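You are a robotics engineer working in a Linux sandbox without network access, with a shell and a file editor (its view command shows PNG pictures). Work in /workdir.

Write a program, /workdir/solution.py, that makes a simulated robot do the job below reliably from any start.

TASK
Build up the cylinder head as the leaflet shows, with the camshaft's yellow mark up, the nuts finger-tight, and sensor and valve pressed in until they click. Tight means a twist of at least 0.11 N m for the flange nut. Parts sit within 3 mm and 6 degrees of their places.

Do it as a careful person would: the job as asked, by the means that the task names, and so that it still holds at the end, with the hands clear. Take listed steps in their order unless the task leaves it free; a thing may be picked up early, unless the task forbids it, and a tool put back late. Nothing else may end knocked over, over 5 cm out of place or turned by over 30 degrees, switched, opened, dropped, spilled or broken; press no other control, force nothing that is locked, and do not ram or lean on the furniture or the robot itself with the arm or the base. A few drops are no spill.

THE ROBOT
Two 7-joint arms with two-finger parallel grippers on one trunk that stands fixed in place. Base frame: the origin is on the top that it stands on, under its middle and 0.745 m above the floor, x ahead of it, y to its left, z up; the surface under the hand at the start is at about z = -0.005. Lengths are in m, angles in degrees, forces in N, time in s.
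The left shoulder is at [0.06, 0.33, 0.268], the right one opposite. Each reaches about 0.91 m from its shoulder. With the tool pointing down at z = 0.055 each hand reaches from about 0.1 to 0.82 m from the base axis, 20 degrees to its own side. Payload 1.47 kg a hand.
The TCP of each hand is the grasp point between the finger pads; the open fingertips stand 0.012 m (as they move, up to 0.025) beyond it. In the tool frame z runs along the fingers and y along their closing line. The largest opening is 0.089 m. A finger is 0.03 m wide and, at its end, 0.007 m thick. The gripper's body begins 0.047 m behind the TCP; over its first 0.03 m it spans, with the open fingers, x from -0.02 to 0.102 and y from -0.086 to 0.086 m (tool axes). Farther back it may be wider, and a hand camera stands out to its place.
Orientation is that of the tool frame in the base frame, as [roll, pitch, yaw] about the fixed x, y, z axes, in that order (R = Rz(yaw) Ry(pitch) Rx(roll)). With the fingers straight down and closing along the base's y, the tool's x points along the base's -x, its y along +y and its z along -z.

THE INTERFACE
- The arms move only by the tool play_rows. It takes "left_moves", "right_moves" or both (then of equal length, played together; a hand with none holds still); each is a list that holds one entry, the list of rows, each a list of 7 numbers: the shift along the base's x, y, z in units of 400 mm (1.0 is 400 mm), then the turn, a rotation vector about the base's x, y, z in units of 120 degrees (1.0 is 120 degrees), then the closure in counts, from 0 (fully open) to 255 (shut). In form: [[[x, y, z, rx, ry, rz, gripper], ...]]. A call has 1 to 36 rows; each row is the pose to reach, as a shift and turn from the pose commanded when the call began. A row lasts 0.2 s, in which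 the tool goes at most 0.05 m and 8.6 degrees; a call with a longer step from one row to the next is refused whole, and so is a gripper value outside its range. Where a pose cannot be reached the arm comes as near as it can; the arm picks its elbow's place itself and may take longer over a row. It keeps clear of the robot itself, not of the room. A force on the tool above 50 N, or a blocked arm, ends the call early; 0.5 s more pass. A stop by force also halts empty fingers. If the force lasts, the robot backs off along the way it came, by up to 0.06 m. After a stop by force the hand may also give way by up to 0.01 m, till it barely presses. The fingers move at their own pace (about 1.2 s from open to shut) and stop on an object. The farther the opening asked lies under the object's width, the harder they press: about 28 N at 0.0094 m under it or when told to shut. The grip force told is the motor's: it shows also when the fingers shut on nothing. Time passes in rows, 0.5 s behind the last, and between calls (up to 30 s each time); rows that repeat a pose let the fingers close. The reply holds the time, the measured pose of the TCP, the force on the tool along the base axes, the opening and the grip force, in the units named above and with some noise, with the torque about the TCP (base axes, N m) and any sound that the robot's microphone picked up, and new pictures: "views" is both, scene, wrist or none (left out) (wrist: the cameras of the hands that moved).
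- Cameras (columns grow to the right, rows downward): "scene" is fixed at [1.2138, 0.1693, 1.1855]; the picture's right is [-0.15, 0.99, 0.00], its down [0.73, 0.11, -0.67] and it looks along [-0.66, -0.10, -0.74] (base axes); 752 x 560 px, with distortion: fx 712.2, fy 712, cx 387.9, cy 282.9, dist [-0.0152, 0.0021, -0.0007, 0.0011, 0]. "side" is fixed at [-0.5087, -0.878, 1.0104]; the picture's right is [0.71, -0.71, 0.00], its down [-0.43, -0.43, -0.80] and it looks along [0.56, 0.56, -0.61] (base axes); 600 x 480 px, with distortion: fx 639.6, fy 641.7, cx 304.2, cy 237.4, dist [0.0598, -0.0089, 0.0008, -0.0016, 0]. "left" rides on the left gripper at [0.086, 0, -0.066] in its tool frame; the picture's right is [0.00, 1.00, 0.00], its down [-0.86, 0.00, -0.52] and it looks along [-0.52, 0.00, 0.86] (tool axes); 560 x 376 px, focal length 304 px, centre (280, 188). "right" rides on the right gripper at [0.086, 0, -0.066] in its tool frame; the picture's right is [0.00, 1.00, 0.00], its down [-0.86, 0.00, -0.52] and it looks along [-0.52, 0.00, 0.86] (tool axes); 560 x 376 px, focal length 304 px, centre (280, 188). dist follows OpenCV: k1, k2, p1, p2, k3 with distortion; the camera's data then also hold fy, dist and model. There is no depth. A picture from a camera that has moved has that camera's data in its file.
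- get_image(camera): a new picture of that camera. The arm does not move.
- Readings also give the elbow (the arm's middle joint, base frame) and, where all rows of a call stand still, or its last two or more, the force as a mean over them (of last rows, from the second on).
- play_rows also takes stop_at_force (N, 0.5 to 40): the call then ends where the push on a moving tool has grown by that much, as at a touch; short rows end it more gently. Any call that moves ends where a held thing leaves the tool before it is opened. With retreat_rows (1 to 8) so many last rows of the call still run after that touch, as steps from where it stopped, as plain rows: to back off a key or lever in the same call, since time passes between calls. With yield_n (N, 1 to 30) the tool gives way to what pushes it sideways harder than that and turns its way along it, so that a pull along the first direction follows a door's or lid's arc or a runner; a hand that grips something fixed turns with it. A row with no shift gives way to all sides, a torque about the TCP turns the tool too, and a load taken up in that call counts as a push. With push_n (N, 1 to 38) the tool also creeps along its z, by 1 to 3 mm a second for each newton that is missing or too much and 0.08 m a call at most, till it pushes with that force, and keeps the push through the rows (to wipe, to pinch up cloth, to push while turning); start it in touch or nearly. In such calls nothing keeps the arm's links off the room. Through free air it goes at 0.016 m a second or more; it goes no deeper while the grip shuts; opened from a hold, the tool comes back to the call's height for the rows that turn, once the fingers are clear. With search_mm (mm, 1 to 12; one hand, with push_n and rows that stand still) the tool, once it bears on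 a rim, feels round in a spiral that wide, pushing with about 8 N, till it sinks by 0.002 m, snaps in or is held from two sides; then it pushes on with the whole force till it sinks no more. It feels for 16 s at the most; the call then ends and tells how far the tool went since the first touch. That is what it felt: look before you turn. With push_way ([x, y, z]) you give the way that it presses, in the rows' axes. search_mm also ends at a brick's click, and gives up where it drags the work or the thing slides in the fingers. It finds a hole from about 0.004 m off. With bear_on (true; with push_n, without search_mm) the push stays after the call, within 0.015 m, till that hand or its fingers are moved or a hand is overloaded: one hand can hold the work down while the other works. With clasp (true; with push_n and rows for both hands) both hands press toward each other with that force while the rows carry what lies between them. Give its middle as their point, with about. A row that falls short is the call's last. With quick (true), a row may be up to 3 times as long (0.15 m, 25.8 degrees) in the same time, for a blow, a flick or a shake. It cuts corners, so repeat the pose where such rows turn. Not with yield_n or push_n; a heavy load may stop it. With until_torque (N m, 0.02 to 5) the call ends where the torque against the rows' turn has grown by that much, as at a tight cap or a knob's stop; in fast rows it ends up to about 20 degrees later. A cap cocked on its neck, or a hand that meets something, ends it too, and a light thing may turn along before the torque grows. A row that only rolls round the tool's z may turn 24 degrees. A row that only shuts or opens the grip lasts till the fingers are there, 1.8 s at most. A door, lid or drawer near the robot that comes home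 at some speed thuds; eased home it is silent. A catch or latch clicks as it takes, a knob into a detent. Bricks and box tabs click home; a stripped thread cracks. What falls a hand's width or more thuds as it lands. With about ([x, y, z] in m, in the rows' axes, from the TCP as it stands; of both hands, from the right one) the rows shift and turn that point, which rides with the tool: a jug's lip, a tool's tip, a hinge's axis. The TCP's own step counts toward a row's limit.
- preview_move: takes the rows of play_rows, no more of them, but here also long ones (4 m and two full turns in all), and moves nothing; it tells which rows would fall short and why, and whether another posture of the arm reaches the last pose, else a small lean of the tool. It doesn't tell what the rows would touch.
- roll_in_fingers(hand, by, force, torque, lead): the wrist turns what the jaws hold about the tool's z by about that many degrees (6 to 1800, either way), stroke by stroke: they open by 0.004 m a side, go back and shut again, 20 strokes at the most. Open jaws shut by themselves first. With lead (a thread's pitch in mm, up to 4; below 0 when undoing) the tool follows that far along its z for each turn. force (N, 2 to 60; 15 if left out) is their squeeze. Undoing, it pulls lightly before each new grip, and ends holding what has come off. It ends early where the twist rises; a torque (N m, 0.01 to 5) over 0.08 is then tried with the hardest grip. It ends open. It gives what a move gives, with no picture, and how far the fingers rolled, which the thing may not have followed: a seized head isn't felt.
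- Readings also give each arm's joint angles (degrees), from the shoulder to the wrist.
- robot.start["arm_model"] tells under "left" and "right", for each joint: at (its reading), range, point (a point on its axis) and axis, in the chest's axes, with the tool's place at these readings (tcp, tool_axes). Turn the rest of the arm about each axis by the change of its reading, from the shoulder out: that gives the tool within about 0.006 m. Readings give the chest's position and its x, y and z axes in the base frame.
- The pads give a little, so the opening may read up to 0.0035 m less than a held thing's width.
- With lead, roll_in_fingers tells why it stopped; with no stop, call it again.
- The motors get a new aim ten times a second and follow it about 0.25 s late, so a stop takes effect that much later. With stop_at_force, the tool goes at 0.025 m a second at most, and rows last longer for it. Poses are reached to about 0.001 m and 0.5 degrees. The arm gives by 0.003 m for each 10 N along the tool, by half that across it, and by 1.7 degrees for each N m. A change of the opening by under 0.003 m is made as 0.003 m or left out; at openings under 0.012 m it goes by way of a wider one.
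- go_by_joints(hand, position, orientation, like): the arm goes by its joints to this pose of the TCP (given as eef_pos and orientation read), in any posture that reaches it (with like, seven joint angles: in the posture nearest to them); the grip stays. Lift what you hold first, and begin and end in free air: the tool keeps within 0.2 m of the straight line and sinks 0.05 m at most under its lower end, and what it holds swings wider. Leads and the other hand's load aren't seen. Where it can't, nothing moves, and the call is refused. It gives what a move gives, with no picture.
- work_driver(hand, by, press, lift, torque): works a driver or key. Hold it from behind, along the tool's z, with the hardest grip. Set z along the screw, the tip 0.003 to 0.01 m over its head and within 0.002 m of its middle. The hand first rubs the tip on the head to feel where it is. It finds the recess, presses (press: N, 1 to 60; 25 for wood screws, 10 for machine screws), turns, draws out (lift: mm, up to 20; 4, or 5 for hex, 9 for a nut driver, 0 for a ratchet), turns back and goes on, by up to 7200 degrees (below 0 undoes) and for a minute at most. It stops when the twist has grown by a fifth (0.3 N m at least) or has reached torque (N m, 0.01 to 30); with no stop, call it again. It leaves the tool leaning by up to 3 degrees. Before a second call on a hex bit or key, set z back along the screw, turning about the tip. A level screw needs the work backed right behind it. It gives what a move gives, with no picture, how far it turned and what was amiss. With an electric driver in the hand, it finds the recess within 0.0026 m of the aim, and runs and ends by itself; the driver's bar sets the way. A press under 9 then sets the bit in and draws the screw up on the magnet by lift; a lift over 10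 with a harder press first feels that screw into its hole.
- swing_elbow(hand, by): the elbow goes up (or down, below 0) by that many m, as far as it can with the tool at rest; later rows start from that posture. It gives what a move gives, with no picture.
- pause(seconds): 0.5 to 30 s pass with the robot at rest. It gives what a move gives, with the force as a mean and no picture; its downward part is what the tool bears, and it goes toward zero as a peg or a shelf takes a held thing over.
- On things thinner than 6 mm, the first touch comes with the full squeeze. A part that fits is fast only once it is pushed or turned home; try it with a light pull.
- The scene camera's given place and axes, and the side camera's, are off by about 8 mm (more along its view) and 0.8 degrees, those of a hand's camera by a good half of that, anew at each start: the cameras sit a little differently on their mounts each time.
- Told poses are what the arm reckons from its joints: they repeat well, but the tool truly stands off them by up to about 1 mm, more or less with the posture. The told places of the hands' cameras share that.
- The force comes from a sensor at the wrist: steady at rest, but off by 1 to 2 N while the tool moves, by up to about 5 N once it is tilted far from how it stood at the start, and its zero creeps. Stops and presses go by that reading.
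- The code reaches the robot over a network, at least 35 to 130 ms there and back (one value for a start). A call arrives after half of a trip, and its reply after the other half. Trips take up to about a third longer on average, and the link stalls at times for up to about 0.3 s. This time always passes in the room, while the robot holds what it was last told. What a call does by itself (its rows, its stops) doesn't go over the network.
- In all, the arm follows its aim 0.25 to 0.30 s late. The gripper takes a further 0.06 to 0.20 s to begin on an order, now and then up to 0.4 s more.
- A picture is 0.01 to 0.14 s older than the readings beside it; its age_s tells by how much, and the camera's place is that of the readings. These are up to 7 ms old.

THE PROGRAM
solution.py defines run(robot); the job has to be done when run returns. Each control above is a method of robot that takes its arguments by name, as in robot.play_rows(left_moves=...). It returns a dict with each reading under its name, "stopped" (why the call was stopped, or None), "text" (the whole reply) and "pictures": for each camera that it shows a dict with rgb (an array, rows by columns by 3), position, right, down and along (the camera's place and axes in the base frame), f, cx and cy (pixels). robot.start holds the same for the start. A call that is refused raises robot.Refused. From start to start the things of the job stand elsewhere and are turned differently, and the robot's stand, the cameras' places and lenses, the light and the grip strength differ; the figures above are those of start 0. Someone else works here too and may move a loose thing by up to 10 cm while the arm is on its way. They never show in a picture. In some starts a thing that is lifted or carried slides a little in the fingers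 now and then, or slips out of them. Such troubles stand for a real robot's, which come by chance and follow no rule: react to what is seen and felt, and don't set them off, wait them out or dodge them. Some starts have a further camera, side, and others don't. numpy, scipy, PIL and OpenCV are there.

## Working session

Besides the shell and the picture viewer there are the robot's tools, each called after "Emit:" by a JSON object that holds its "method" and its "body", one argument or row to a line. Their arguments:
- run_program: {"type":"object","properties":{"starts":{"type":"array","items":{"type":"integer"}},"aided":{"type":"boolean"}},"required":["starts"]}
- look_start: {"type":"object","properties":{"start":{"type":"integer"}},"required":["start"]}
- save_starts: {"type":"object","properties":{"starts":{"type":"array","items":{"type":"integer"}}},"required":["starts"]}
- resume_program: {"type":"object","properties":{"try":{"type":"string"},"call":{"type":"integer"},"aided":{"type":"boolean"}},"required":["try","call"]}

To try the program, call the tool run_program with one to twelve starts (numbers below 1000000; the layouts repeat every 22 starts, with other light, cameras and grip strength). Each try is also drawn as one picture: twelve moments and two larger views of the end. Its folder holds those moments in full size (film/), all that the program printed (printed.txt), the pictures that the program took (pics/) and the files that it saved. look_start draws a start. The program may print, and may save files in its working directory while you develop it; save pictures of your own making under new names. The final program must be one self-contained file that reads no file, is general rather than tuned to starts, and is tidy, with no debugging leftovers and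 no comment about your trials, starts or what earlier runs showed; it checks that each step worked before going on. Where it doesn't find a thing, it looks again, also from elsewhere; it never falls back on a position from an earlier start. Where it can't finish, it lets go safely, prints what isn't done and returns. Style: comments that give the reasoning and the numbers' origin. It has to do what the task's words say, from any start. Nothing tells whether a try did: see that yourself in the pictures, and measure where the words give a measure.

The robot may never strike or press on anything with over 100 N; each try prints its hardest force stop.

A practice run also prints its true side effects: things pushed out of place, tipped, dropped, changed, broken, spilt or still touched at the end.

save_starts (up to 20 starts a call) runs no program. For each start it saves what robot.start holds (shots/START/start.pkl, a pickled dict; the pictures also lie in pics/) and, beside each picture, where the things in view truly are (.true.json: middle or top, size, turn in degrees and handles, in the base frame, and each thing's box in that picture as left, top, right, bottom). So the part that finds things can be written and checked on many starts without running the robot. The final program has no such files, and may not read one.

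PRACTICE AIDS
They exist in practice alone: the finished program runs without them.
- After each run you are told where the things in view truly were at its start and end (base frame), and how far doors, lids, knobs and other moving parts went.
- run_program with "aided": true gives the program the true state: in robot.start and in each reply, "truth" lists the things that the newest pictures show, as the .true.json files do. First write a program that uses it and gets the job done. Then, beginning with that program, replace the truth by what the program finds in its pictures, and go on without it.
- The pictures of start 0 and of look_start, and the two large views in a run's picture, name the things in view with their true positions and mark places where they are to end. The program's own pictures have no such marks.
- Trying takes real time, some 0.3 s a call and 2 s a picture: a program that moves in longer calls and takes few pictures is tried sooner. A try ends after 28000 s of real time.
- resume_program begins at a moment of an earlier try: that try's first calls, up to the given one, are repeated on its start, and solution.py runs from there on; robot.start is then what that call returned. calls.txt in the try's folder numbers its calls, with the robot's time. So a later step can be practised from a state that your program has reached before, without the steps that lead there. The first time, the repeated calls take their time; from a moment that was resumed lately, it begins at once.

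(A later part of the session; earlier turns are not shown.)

```bash
cd /workdir && wc -l src/*.py
```

```text
  169 src/10_basics.py
  178 src/20_shapes.py
  145 src/25_hand.py
  146 src/30_vision.py
   79 src/35_fit.py
  114 src/40_find.py
   78 src/45_parts.py
  212 src/50_move.py
  118 src/60_grasps.py
  483 src/70_job.py
 1722 total
Run 014 (call 209): close pictures of sensor/valve. Resume replay costs ~0.55x sim time the first time. Tappets are buckets (hollow underside) -> after a drop, which end is up matters.
Sensor (mm along spigot dir): connector -30..-17.3 d15.5, body +-17.3 d27, spigot 17.3..34.7 d16.5; valve nipple -23.6..-11.1 d15.3, body +-11.1 d21.5, spigot ..29 d11.8; ring 4-5 mm from shoulder; spigots chamfered.
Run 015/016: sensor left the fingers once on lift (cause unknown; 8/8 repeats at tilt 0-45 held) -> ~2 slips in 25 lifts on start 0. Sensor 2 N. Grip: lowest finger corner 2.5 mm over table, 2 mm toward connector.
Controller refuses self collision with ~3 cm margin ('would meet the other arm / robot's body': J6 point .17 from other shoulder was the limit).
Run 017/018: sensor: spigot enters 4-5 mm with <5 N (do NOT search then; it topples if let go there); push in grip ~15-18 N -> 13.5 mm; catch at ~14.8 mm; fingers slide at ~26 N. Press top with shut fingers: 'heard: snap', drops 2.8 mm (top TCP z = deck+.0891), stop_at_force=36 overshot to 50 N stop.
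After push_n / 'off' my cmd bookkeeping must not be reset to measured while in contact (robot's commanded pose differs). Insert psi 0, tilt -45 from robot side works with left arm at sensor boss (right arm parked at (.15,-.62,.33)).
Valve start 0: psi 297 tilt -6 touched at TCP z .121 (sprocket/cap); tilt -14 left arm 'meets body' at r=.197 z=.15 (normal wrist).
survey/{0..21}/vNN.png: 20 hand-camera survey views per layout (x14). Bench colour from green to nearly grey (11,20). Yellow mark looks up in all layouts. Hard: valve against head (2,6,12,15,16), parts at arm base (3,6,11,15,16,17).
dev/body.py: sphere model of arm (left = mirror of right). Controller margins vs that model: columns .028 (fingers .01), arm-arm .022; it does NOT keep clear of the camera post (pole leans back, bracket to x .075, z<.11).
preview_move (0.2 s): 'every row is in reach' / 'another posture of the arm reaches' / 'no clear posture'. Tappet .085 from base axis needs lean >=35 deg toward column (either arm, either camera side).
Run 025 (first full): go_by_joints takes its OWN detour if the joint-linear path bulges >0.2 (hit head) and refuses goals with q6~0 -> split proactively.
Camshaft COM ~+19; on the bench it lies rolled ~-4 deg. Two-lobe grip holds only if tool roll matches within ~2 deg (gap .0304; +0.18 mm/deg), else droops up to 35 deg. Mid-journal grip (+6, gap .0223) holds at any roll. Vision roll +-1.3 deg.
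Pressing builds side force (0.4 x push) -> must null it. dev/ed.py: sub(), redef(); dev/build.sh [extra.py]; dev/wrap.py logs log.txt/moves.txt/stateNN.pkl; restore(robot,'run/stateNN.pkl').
```

```bash
cd /workdir && cat src/10_basics.py src/20_shapes.py src/25_hand.py
```

```text
"""Builds up the cylinder head in the leaflet's order.

The hand cameras survey the bench and are calibrated on the head's bolt holes. Each part is then
looked at from close by, gripped in a way that is clear of everything around it, and fitted by
feel. A part that cannot be gripped as its place needs is first put down on a free spot.

Poses are 4 x 4 matrices in the base frame. Lengths are in m, those of shapes in mm.
"""
import contextlib
import functools
import heapq
import itertools
import math
import re
from collections import Counter, namedtuple

import cv2
import numpy as np
from scipy import ndimage
from scipy.optimize import least_squares
from scipy.sparse.csgraph import dijkstra
from scipy.spatial.transform import Rotation as Rot

MM = 0.001
X, Y, UP = np.eye(3)
inverse = np.linalg.inv


class Failed(Exception):
    """An attempt did not work; another may be made."""


class Lost(Failed):
    """A part went missing; the second argument is the place where it was last known."""


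# ---------------------------------------------------------------------------- geometry

def length(v):
    return np.linalg.norm(v, axis=-1)


def unit(v):
    return v / np.maximum(length(v), 1e-12)[..., None]


def dot(a, b):
    return (a * b).sum(-1)


def apply(R, v):
    return (R @ np.asarray(v)[..., None])[..., 0]


def turn(axis, angle):
    """Rotation matrices about unit axes by angles in radians; both may be stacks."""
    vectors = np.asarray(axis) * np.asarray(angle)[..., None]
    return Rot.from_rotvec(vectors.reshape(-1, 3)).as_matrix().reshape(vectors.shape + (3,))


def angle_about(axis, a, b):
    """The turn about the axis, in radians, that takes direction a nearest to direction b."""
    return np.arctan2(dot(axis, np.cross(a, b)), dot(a, b) - dot(axis, a) * dot(axis, b))


def pose(p=(0, 0, 0), R=np.eye(3)):
    T = np.zeros(np.shape(R)[:-2] + (4, 4))
    T[..., :3, :3], T[..., :3, 3], T[..., 3, 3] = R, p, 1
    return T


def frame(origin, axes):
    """A pose from three axes that are told with few digits."""
    return pose(origin, Rot.from_matrix(np.transpose(axes)).as_matrix())


def raised(T, height):
    return pose(height * UP) @ T


def spin(axis, degrees):
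    return pose(R=turn(axis, np.radians(degrees)))


def placed(T, points):
    """Points of a frame in the frame around it; for a stack of poses, one set of points each."""
    return points @ T[..., :3, :3].swapaxes(-1, -2) + (T[:3, 3] if T.ndim == 2 else T[:, None, :3, 3])


def nudged(T, twist):
    """The pose shifted by twist[:3] and turned about its own origin by twist[3:]."""
    return pose(T[:3, 3] + twist[:3], Rot.from_rotvec(twist[3:]).as_matrix() @ T[:3, :3])


def degrees_apart(A, B):
    cosine = ((A[:3, :3] * B[:3, :3]).sum() - 1) / 2
    return np.degrees(np.arccos(np.clip(cosine, -1, 1)))


def pointing_down(yaw, tilt=0, roll=0):
    """A tool that points down, with its camera toward yaw; a positive tilt raises the camera."""
    return spin(UP, yaw) @ spin(X, 180 + roll) @ spin(Y, tilt)


def heading(v):
    return np.degrees(np.arctan2(v[1], v[0]))


class Grid:
    """Square cells over the bench; rows run along x, columns along y."""

    def __init__(self, low=(-0.12, -0.80), high=(0.88, 0.80), cell=0.002):
        self.low, self.cell = np.array(low), cell
        self.shape = tuple(np.round((high - self.low) / cell).astype(int))

    def index(self, points):
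        cells = np.rint((points[..., :2] - self.low) / self.cell).astype(int)
        return tuple(np.clip(cells[..., k], 0, self.shape[k] - 1) for k in (0, 1))

    def point(self, row, column):
        return self.low + self.cell * np.stack([row, column], -1)

    def cover(self, clouds):
        """The cells under the convex hulls of some clouds of points."""
        return hull_mask(self.shape, [((c[:, :2] - self.low) / self.cell)[:, ::-1] for c in clouds])


def hull_mask(shape, clouds):
    mask = np.zeros(shape, np.uint8)
    for cloud in clouds:
        corners = np.rint(np.clip(cloud, -4000, 4000) * 8).astype(np.int32)
        cv2.fillConvexPoly(mask, cv2.convexHull(corners), 1, shift=3)
    return mask > 0


def disc(cells):
    return np.uint8(np.hypot(*np.mgrid[-cells:cells + 1, -cells:cells + 1]) <= cells + 0.3)


def grown(mask, cells):
    return cv2.dilate(mask.astype(np.uint8), disc(cells)) > 0


BENCH = Grid()


class Room:
    """Whatever stands on the bench, as a map of heights: all is solid below its top."""

    REACHES = np.array([0, 1, 2, 4, 6, 9, 13, 18, 24, 31, 39])

    def __init__(self, floor, heights, things=()):
        self.floor, heights = floor, np.float32(np.where(heights > floor, heights, -1))
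        for cloud in (cloud for thing in things for cloud in thing.clouds()):
            np.maximum(heights, cloud[:, 2].max(), heights, where=BENCH.cover([cloud]))
        # Layer k holds the highest point within REACHES[k] cells.
        self.layers = np.dstack(list(itertools.accumulate(
            map(disc, np.diff(self.REACHES)), cv2.dilate, initial=heights)))
        self.aside = np.float32(np.r_[0, self.REACHES[:-1] + 1] * BENCH.cell)

    def from_things(self, points):
        """The distance of points from the nearest thing; at most 80 mm is told."""
        above = np.maximum(np.float32(points[..., 2:]) - self.layers[BENCH.index(points)], 0)
        return np.sqrt((above**2 + self.aside**2).min(-1, initial=0.08**2))

    def clearance(self, points):
        return np.minimum(self.from_things(points), points[..., 2] - self.floor)


# ---------------------------------------------------------------------------- shapes
# All sizes are in mm and were measured on the things themselves, with the hand cameras.

def ring(radius, x=0, y=0, corners=24):
    angles = np.arange(corners) * 2 * np.pi / corners
    return np.c_[x + radius * np.cos(angles), y + radius * np.sin(angles)]


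def box(half_x, half_y, x=0, y=0):
    return np.array([[1, -1], [1, 1], [-1, 1], [-1, -1]]) * [half_x, half_y] + [x, y]


def wrapped(*outlines):
    return cv2.convexHull(np.concatenate(outlines).astype(np.float32))[:, 0].astype(float)


def level(outline, z):
    return np.c_[outline, np.full(len(outline), z)]


def closed(line):
    return np.r_[line, line[:1]]


def dotted(a, b):
    """Points at most 3 mm apart, from a up to b."""
    return np.linspace(a, b, 1 + int(math.dist(a, b) / 0.003), endpoint=False)


def circle(radius, z, x=0, y=0):
    return closed(level(ring(radius, x, y), z))


class Shape:
    """Convex prisms (outline, bottom, top) along z, and lines that show on their faces."""

    def __init__(self, prisms, marks=()):
        self.prisms = [(outline * MM, low * MM, high * MM) for outline, low, high in prisms]
        rims = [level(outline, z) for outline, *ends in self.prisms for z in ends]
        self.lines = [closed(rim) for rim in rims] + [mark * MM for mark in marks]
        self.clouds = [np.r_[a, b] for a, b in zip(rims[::2], rims[1::2])]
        self.corners = np.concatenate(rims)
        self.faces = []
        for outline, low, high in self.prisms:
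            normals = unit(np.cross(level(np.roll(outline, -1, 0) - outline, 0), UP))
            self.faces.append((np.r_[normals, [UP, -UP]],
                               np.r_[dot(normals[:, :2], outline), high, -low]))

    def edges(self, eye):
        """Starts and ends of all edges and contours as seen from a point in the shape's frame."""
        starts, ends = [line[:-1] for line in self.lines], [line[1:] for line in self.lines]
        for (outline, low, high), (normals, offsets) in zip(self.prisms, self.faces):
            facing = (normals @ eye > offsets)[:-2]
            sharp = dot(normals[:-2], np.roll(normals[:-2], 1, 0)) < 0.8
            upright = outline[sharp | (facing != np.roll(facing, 1))]
            starts.append(level(upright, low))
            ends.append(level(upright, high))
        return np.concatenate(starts), np.concatenate(ends)

    def hides(self, points, eye):
        """Which lines of sight pass through the shape, deeper than a skin of 0.15 mm."""
        hidden = np.zeros(len(points), bool)
        for normals, offsets in self.faces:
            rate = (eye - points) @ normals.T + 1e-12
            crossing = (offsets - 0.15 * MM - points @ normals.T) / rate
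            enters = np.where(rate < 0, crossing, 0).max(1, initial=0)
            hidden |= enters < np.where(rate > 0, crossing, 1).min(1, initial=1)
        return hidden


class Thing:
    """A shape at a pose."""

    def __init__(self, shape, T):
        self.shape, self.T = shape, T

    @property
    def at(self):
        return self.T[:3, 3]

    def clouds(self):
        return [placed(self.T, cloud) for cloud in self.shape.clouds]

    def is_like(self, other):
        return (self.shape is other.shape and length(self.at - other.at) < 0.006
                and abs(self.T - other.T)[2, 2] < 0.5)

    def hides(self, points, eye):
        back = inverse(self.T)
        return self.shape.hides(placed(back, points), placed(back, eye))


# The head's frame: origin in the middle of its deck, x away from the robot, y along the camshaft.
DECK = 98.5
BOLT_HOLES = np.array([(x, y, 0) for x in (-42, 42) for y in (-145, -45, 45, 145)])
INLET_BORES, EXHAUST_BORES = (-101, -65, 65, 101), (-137, -30, 30, 137)
BEARINGS = (0, 167, -167)
STUDS = [(x, y) for y in BEARINGS for x in (-24, 24)]
SENSOR_BOSS, VALVE_BOSS = (-44, -83), (-44, 83)
HEAD_BULK = [(box(67, 184), -DECK, 0)] + [(box(33, 9, 0, y), 0, 42) for y in BEARINGS]
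HEAD = Shape(
    HEAD_BULK + [(ring(3.9, x, y, 12), 42, 78) for x, y in STUDS]
    + [(ring(18, 0, y), 0, 14) for y in INLET_BORES]
    + [(ring(16.2, 0, y), 0, 14) for y in EXHAUST_BORES]
    + [(ring(13.5, *SENSOR_BOSS), 0, 18), (ring(10.5, *VALVE_BOSS), 0, 18)],
    [circle(radius, 0, x, y) for x, y, _ in BOLT_HOLES for radius in (5.2, 10)])

# The robot's feet are the arms' flanges and the camera post's base and bracket. With the arms'
# columns and the flat plates under them, they make its stand.
FOOT_PRISMS = [(ring(63, 60, 330), -8, 12), (ring(63, 60, -330), -8, 12),
               (ring(55), -10, 60), (box(90, 27, -15), 60, 105)]
FEET = Thing(Shape(FOOT_PRISMS), pose())
STAND = Thing(Shape(FOOT_PRISMS + [(outline + (60, y), -8, top) for y in (330, -330)
                                   for outline, top in ((box(87, 80), -2), (ring(46), 240))]), pose())


class Kind(Shape):
    """A kind of part. Its frame has z up, as it is fitted, and the origin on its axis.

    rests: the ways it can lie, the usual one first; each a turn about x and the origin's height.
    spans: the directions along which the jaws can close on it, each with its width.
    """

    def __init__(self, name, prisms, marks, rests, spans, brass=False):
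        super().__init__(prisms, marks)
        self.name, self.brass = name, brass
        self.rests = [pose(height * MM * UP) @ spin(X, angle) for angle, height in rests]
        self.spans = [(direction, width * MM) for direction, width in spans]
        self.surface = np.concatenate([
            level(dotted(a, b), z) for outline, low, high in self.prisms
            for a, b in itertools.pairwise(closed(outline)) for z, in [*dotted([low], [high]), [high]]])


def around(width, angles):
    return [(turn(UP, np.radians(angle)) @ X, width) for angle in angles]


def tappet(name, radius):
    """A bucket, open below, with a chamfer round its top."""
    return Kind(name, [(ring(radius), -13, 12.3)],
                [circle(radius - 0.7, 13), circle(radius - 2, -13)],
                [(0, 13), (90, radius), (180, 13)], around(2 * radius, range(0, 180, 15)) + [(UP, 26)])


def plug(name, radii, ends, brass):
    """Spigot, body and connector, one on the other."""
    return Kind(name, list(zip(map(ring, radii), ends, ends[1:])), [], [(90, radii[1])],
                [(X, 2 * radii[1]), (UP, ends[-1] - ends[0])], brass)


def cap_arch(y):
    angles = np.linspace(0, np.pi, 13)
    return np.c_[12 * np.cos(angles), np.full(13, y), 12 * np.sin(angles) - 13]


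def lobe(z, phase):
    nose = 14 * np.cos(np.radians(phase)), 14 * np.sin(np.radians(phase))
    return wrapped(ring(15), ring(6, *nose)), z - 5.5, z + 5.5


INLET, EXHAUST = tappet('inlet tappet', 15), tappet('exhaust tappet', 13)
CAP = Kind('bearing cap', [(wrapped(ring(9, -24), ring(9, 24)), -13, 13)],
           [circle(4.6, z, x) for x in (-24, 24) for z in (-13, 13)] + [cap_arch(-9), cap_arch(9)],
           [(0, 13), (90, 9), (180, 13)], [(Y, 18), (UP, 26), (X, 66)])
NUT = Kind('flange nut', [(ring(8.5), -6, -4), (ring(7.5, corners=6), -4, 6)],
           [circle(4.2, z) for z in (-6, 6)], [(0, 6), (101, 7.5), (180, 6)],
           around(13, (30, 90, 150)) + [(X, 17)], brass=True)
SENSOR = plug('sensor', (8.2, 13.5, 7.7), (-34.7, -17.3, 17.3, 30), brass=True)
VALVE = plug('valve', (5.9, 10.7, 7.6), (-29, -11.1, 11.1, 23.6), brass=False)
PLUGS = SENSOR, VALVE
# The camshaft's z runs from the middle journal to the sprocket, and its y toward the yellow mark.
LOBES = {-137: 225, -101: 315, -65: 45, -30: 315, 30: 225, 65: 135, 101: 45, 137: 135}
CAMSHAFT = Kind('camshaft', [(ring(10), -182, 195), (ring(25.5), 195, 201),
                             (ring(14), 154, 156), (ring(14), 178, 180)]
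                + [(ring(11.4), z - 10, z + 10) for z in BEARINGS]
                + [lobe(z, phase) for z, phase in LOBES.items()], [], [], [])


# ---------------------------------------------------------------------------- the robot's body

FULL_GAP = 0.0887
CAMERA_AT, CAMERA_LOOKS = np.array([0.086, 0, -0.066]), np.array([-0.52, 0, 0.86])


def looking_at(target, distance, yaw, tilt):
    """The tool pose that has a target in the middle of its picture; tilt 31 looks straight down."""
    return pose(target) @ pointing_down(yaw, tilt) @ pose(-CAMERA_AT - distance * CAMERA_LOOKS)


def fingertip(gap):
    """How far the fingertips stand beyond the TCP: each finger swings on a 55 mm link."""
    return np.sqrt(0.055**2 - (gap / 2 - 0.009)**2) - 0.030


def jaws(gap):
    """Both fingers with their linkage, in the tool's frame."""
    inner, tip = gap / 2 / MM, fingertip(gap) / MM
    # Half the width, then from and to beyond the pad's face, then from and to behind the tip.
    blocks = ((15.5, 0, 7, 0, 9), (15.5, 0, 13, 9, 39), (10, 2, 22, 39, 50), (10, 0, 33, 50, 66),
              (8, 0, 41, 66, 76), (8, 0, 46, 76, 100))
    return Shape([(box(half, (far - near) / 2, 0, side * (inner + (far + near) / 2)),
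                   tip - back, tip - front)
                  for half, near, far, front, back in blocks for side in (1, -1)])


# The gripper's body in two steps, the box on its back, the camera, its strut, and the flange.
PALM = Shape([(box(21, 45), -77, -47), (box(37, 50), -150, -77), (box(13, 18, -43), -120, -82),
              (box(15, 15, 95), -100, -64), (box(29, 15, 66), -130, -85), (box(40, 40), -180, -150)])


@functools.lru_cache(None)
def skin(gap, spacing):
    """Points on the hand's blocks, about so far apart near the tips and twice that elsewhere."""
    points = []
    for block in jaws(gap).clouds + PALM.clouds:
        low, high = block.min(0), block.max(0)
        counts = np.ceil((high - low) / spacing / (1 if high[2] > 0 else 2)).astype(int)
        steps = np.indices(counts + 1).reshape(3, -1).T
        points.append(low + (high - low) * steps[(steps % counts == 0).any(1)] / counts)
    return np.concatenate(points)


def beads(capsules):
    """Capsules (from, to, radius) in mm, as the centres and radii of balls 30 mm apart, in m."""
    balls = np.concatenate([np.linspace((*a, radius), (*b, radius), 2 + int(math.dist(a, b) / 30))
                            for a, b, radius in capsules]) * MM
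    return balls[:, :3], balls[:, 3]


# The arms' columns, and the camera post that leans back between them.
TRUNK = beads([((60, 330, 0), (60, 330, 268), 46), ((60, -330, 0), (60, -330, 268), 46),
               ((0, 0, 100), (-200, 0, 900), 18)])


class Arm:
    """An arm's kinematics, from the joint axes that the robot reports. Postures are in degrees."""

    # For each link, capsules round the right arm as it points straight up, from its shoulder.
    LINKS = (
        [((0, 0, 0), (0, 20, 0), 50)],
        [((0, 68, 0), (0, 68, 90), 46), ((0, 68, 90), (0, 0, 150), 42)],
        [((0, 0, 150), (0, 0, 230), 45), ((0, 0, 230), (52, 0, 293), 45)],
        [((52, -65, 293), (-10, -65, 345), 44), ((-10, -65, 345), (-25, 0, 410), 40)],
        [((-25, 0, 410), (-25, 0, 490), 42), ((-25, 0, 490), (-25, -60, 560), 26),
         ((-25, -60, 560), (-25, -55, 636), 32)],
        [((-25, -20, 636), (-101, 0, 636), 42), ((-101, 0, 636), (-101, 0, 720), 42)])
    # The same for the hand, in the tool's frame.
    HAND = (((0, 0, -95), (0, 0, -160), 45), ((0, -45, -45), (0, 45, -45), 25),
            ((30, 0, -110), (92, 0, -82), 22), ((0, -30, 5), (0, 30, 5), 0))

    def __init__(self, start, side):
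        model = start['arm_model'][side]
        chest = frame(start['chest position'], start['chest axes'])
        self.range = np.array(model['range'])
        self.axis, self.point = unit(model['axis'] @ chest[:3, :3].T), placed(chest, model['point'])
        # All is referred to the posture in which every joint reads zero.
        links = self.links(-np.array(model['at']))
        self.axis = apply(links[:, :3, :3], self.axis)
        self.point = apply(links[:, :3, :3], self.point) + links[:, :3, 3]
        self.upright = links[6] @ chest @ frame(model['tcp'], model['tool_axes'])
        self.shoulder, self.outward = self.point[1], np.sign(self.point[1, 1])
        centres, radii = zip(*map(beads, self.LINKS))
        self.centres = [self.shoulder + c * [1, -self.outward, 1] for c in centres]
        self.centres.append(placed(self.upright, beads(self.HAND)[0]))
        self.radii = np.concatenate([*radii, beads(self.HAND)[1]])
        self.link = np.repeat(range(7), [len(c) for c in self.centres])

    def links(self, postures):
        """How each link has moved from the zero posture, for one posture or a stack."""
        moved = [np.eye(4)]
        for axis, point, angles in zip(self.axis, self.point, np.radians(postures).T):
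            R = turn(axis, angles)
            moved.append(moved[-1] @ pose(point - R @ point, R))
        return np.array(moved[1:])

    def tool(self, postures):
        return self.links(postures)[6] @ self.upright

    def balls(self, postures):
        return np.concatenate(list(map(placed, self.links(postures), self.centres)), -2)

    def postures(self, T):
        """Postures that reach a tool pose: for each angle of the last joint, in closed form."""
        a, shoulder, elbow, wrist = self.axis, *self.point[1::2]
        last = T @ inverse(self.upright)
        q7 = np.radians(np.arange(-170, 171))
        R6 = last[:3, :3] @ turn(a[6], -q7)
        reach = placed(last, self.point[6]) + R6 @ (wrist - self.point[6]) - shoulder
        # The distance from shoulder to wrist sets the elbow.
        upper, fore = length(elbow - shoulder), length(wrist - elbow)
        bend = (upper**2 + fore**2 - dot(reach, reach)) / (2 * upper * fore)
        q4 = angle_about(a[3], wrist - elbow, shoulder - elbow) - np.arccos(bend.clip(-1, 1))
        q4 = (q4 + np.pi / 2) % (2 * np.pi) - np.pi / 2
        R4 = turn(a[3], q4)
        bent, aim = unit(elbow - shoulder + R4 @ (wrist - elbow)), unit(reach)
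        normal = unit(np.cross(bent, aim))
        aimed = turn(normal, angle_about(normal, bent, aim))
        # The arm then swivels about that line until the fifth and sixth axes are square.
        a5, a6 = apply(aimed, R4 @ a[4]), R6 @ a[5]
        fixed = dot(aim, a5) * dot(aim, a6)
        c, s = dot(a5, a6) - fixed, dot(np.cross(aim, a5), a6)
        square = -fixed / np.maximum(np.hypot(c, s), 1e-9)
        found = []
        for branch, side in itertools.product((1, -1), repeat=2):
            R3 = turn(aim, np.arctan2(s, c) + branch * np.arccos(square.clip(-1, 1))) @ aimed
            R56, a2 = (R3 @ R4).swapaxes(1, 2) @ R6, side * unit(np.cross(a[0], R3 @ a[2]))
            found.append(np.c_[
                angle_about(a[0], a[1], a2), angle_about(a2, a[2], R3 @ a[2]),
                -angle_about(a[2], a[1], apply(R3.swapaxes(1, 2), a2)), q4,
                angle_about(a[4], a[5], R56 @ a[5]), -angle_about(a[5], a[4], a[4] @ R56), q7,
            ][(abs(bend) < 1) & (abs(square) < 1)])
        q = np.degrees(np.concatenate(found))
        return q[((q > self.range[:, 0] + 3) & (q < self.range[:, 1] - 3)).all(1)]

    def strain(self, postures, T):
        """How awkward postures are. Best is the arm facing its work, with the elbow up, the wrist
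        bent the usual way and all joints far from their stops."""
        q1, q2, q3, q4, q5, q6, q7 = postures.T
        facing = -self.outward * heading(T[:3, 3] - self.shoulder)
        return (0.3 * (abs(q1 - facing) + abs(q3) + abs(q5)) + 2 * abs(q3 * np.sin(np.radians(q2)))
                + 70 * (q6 < 0) + 3 * np.maximum([20 - abs(q6), 35 - q4, q4 - 165, abs(q7) - 150], 0).sum(0))
```

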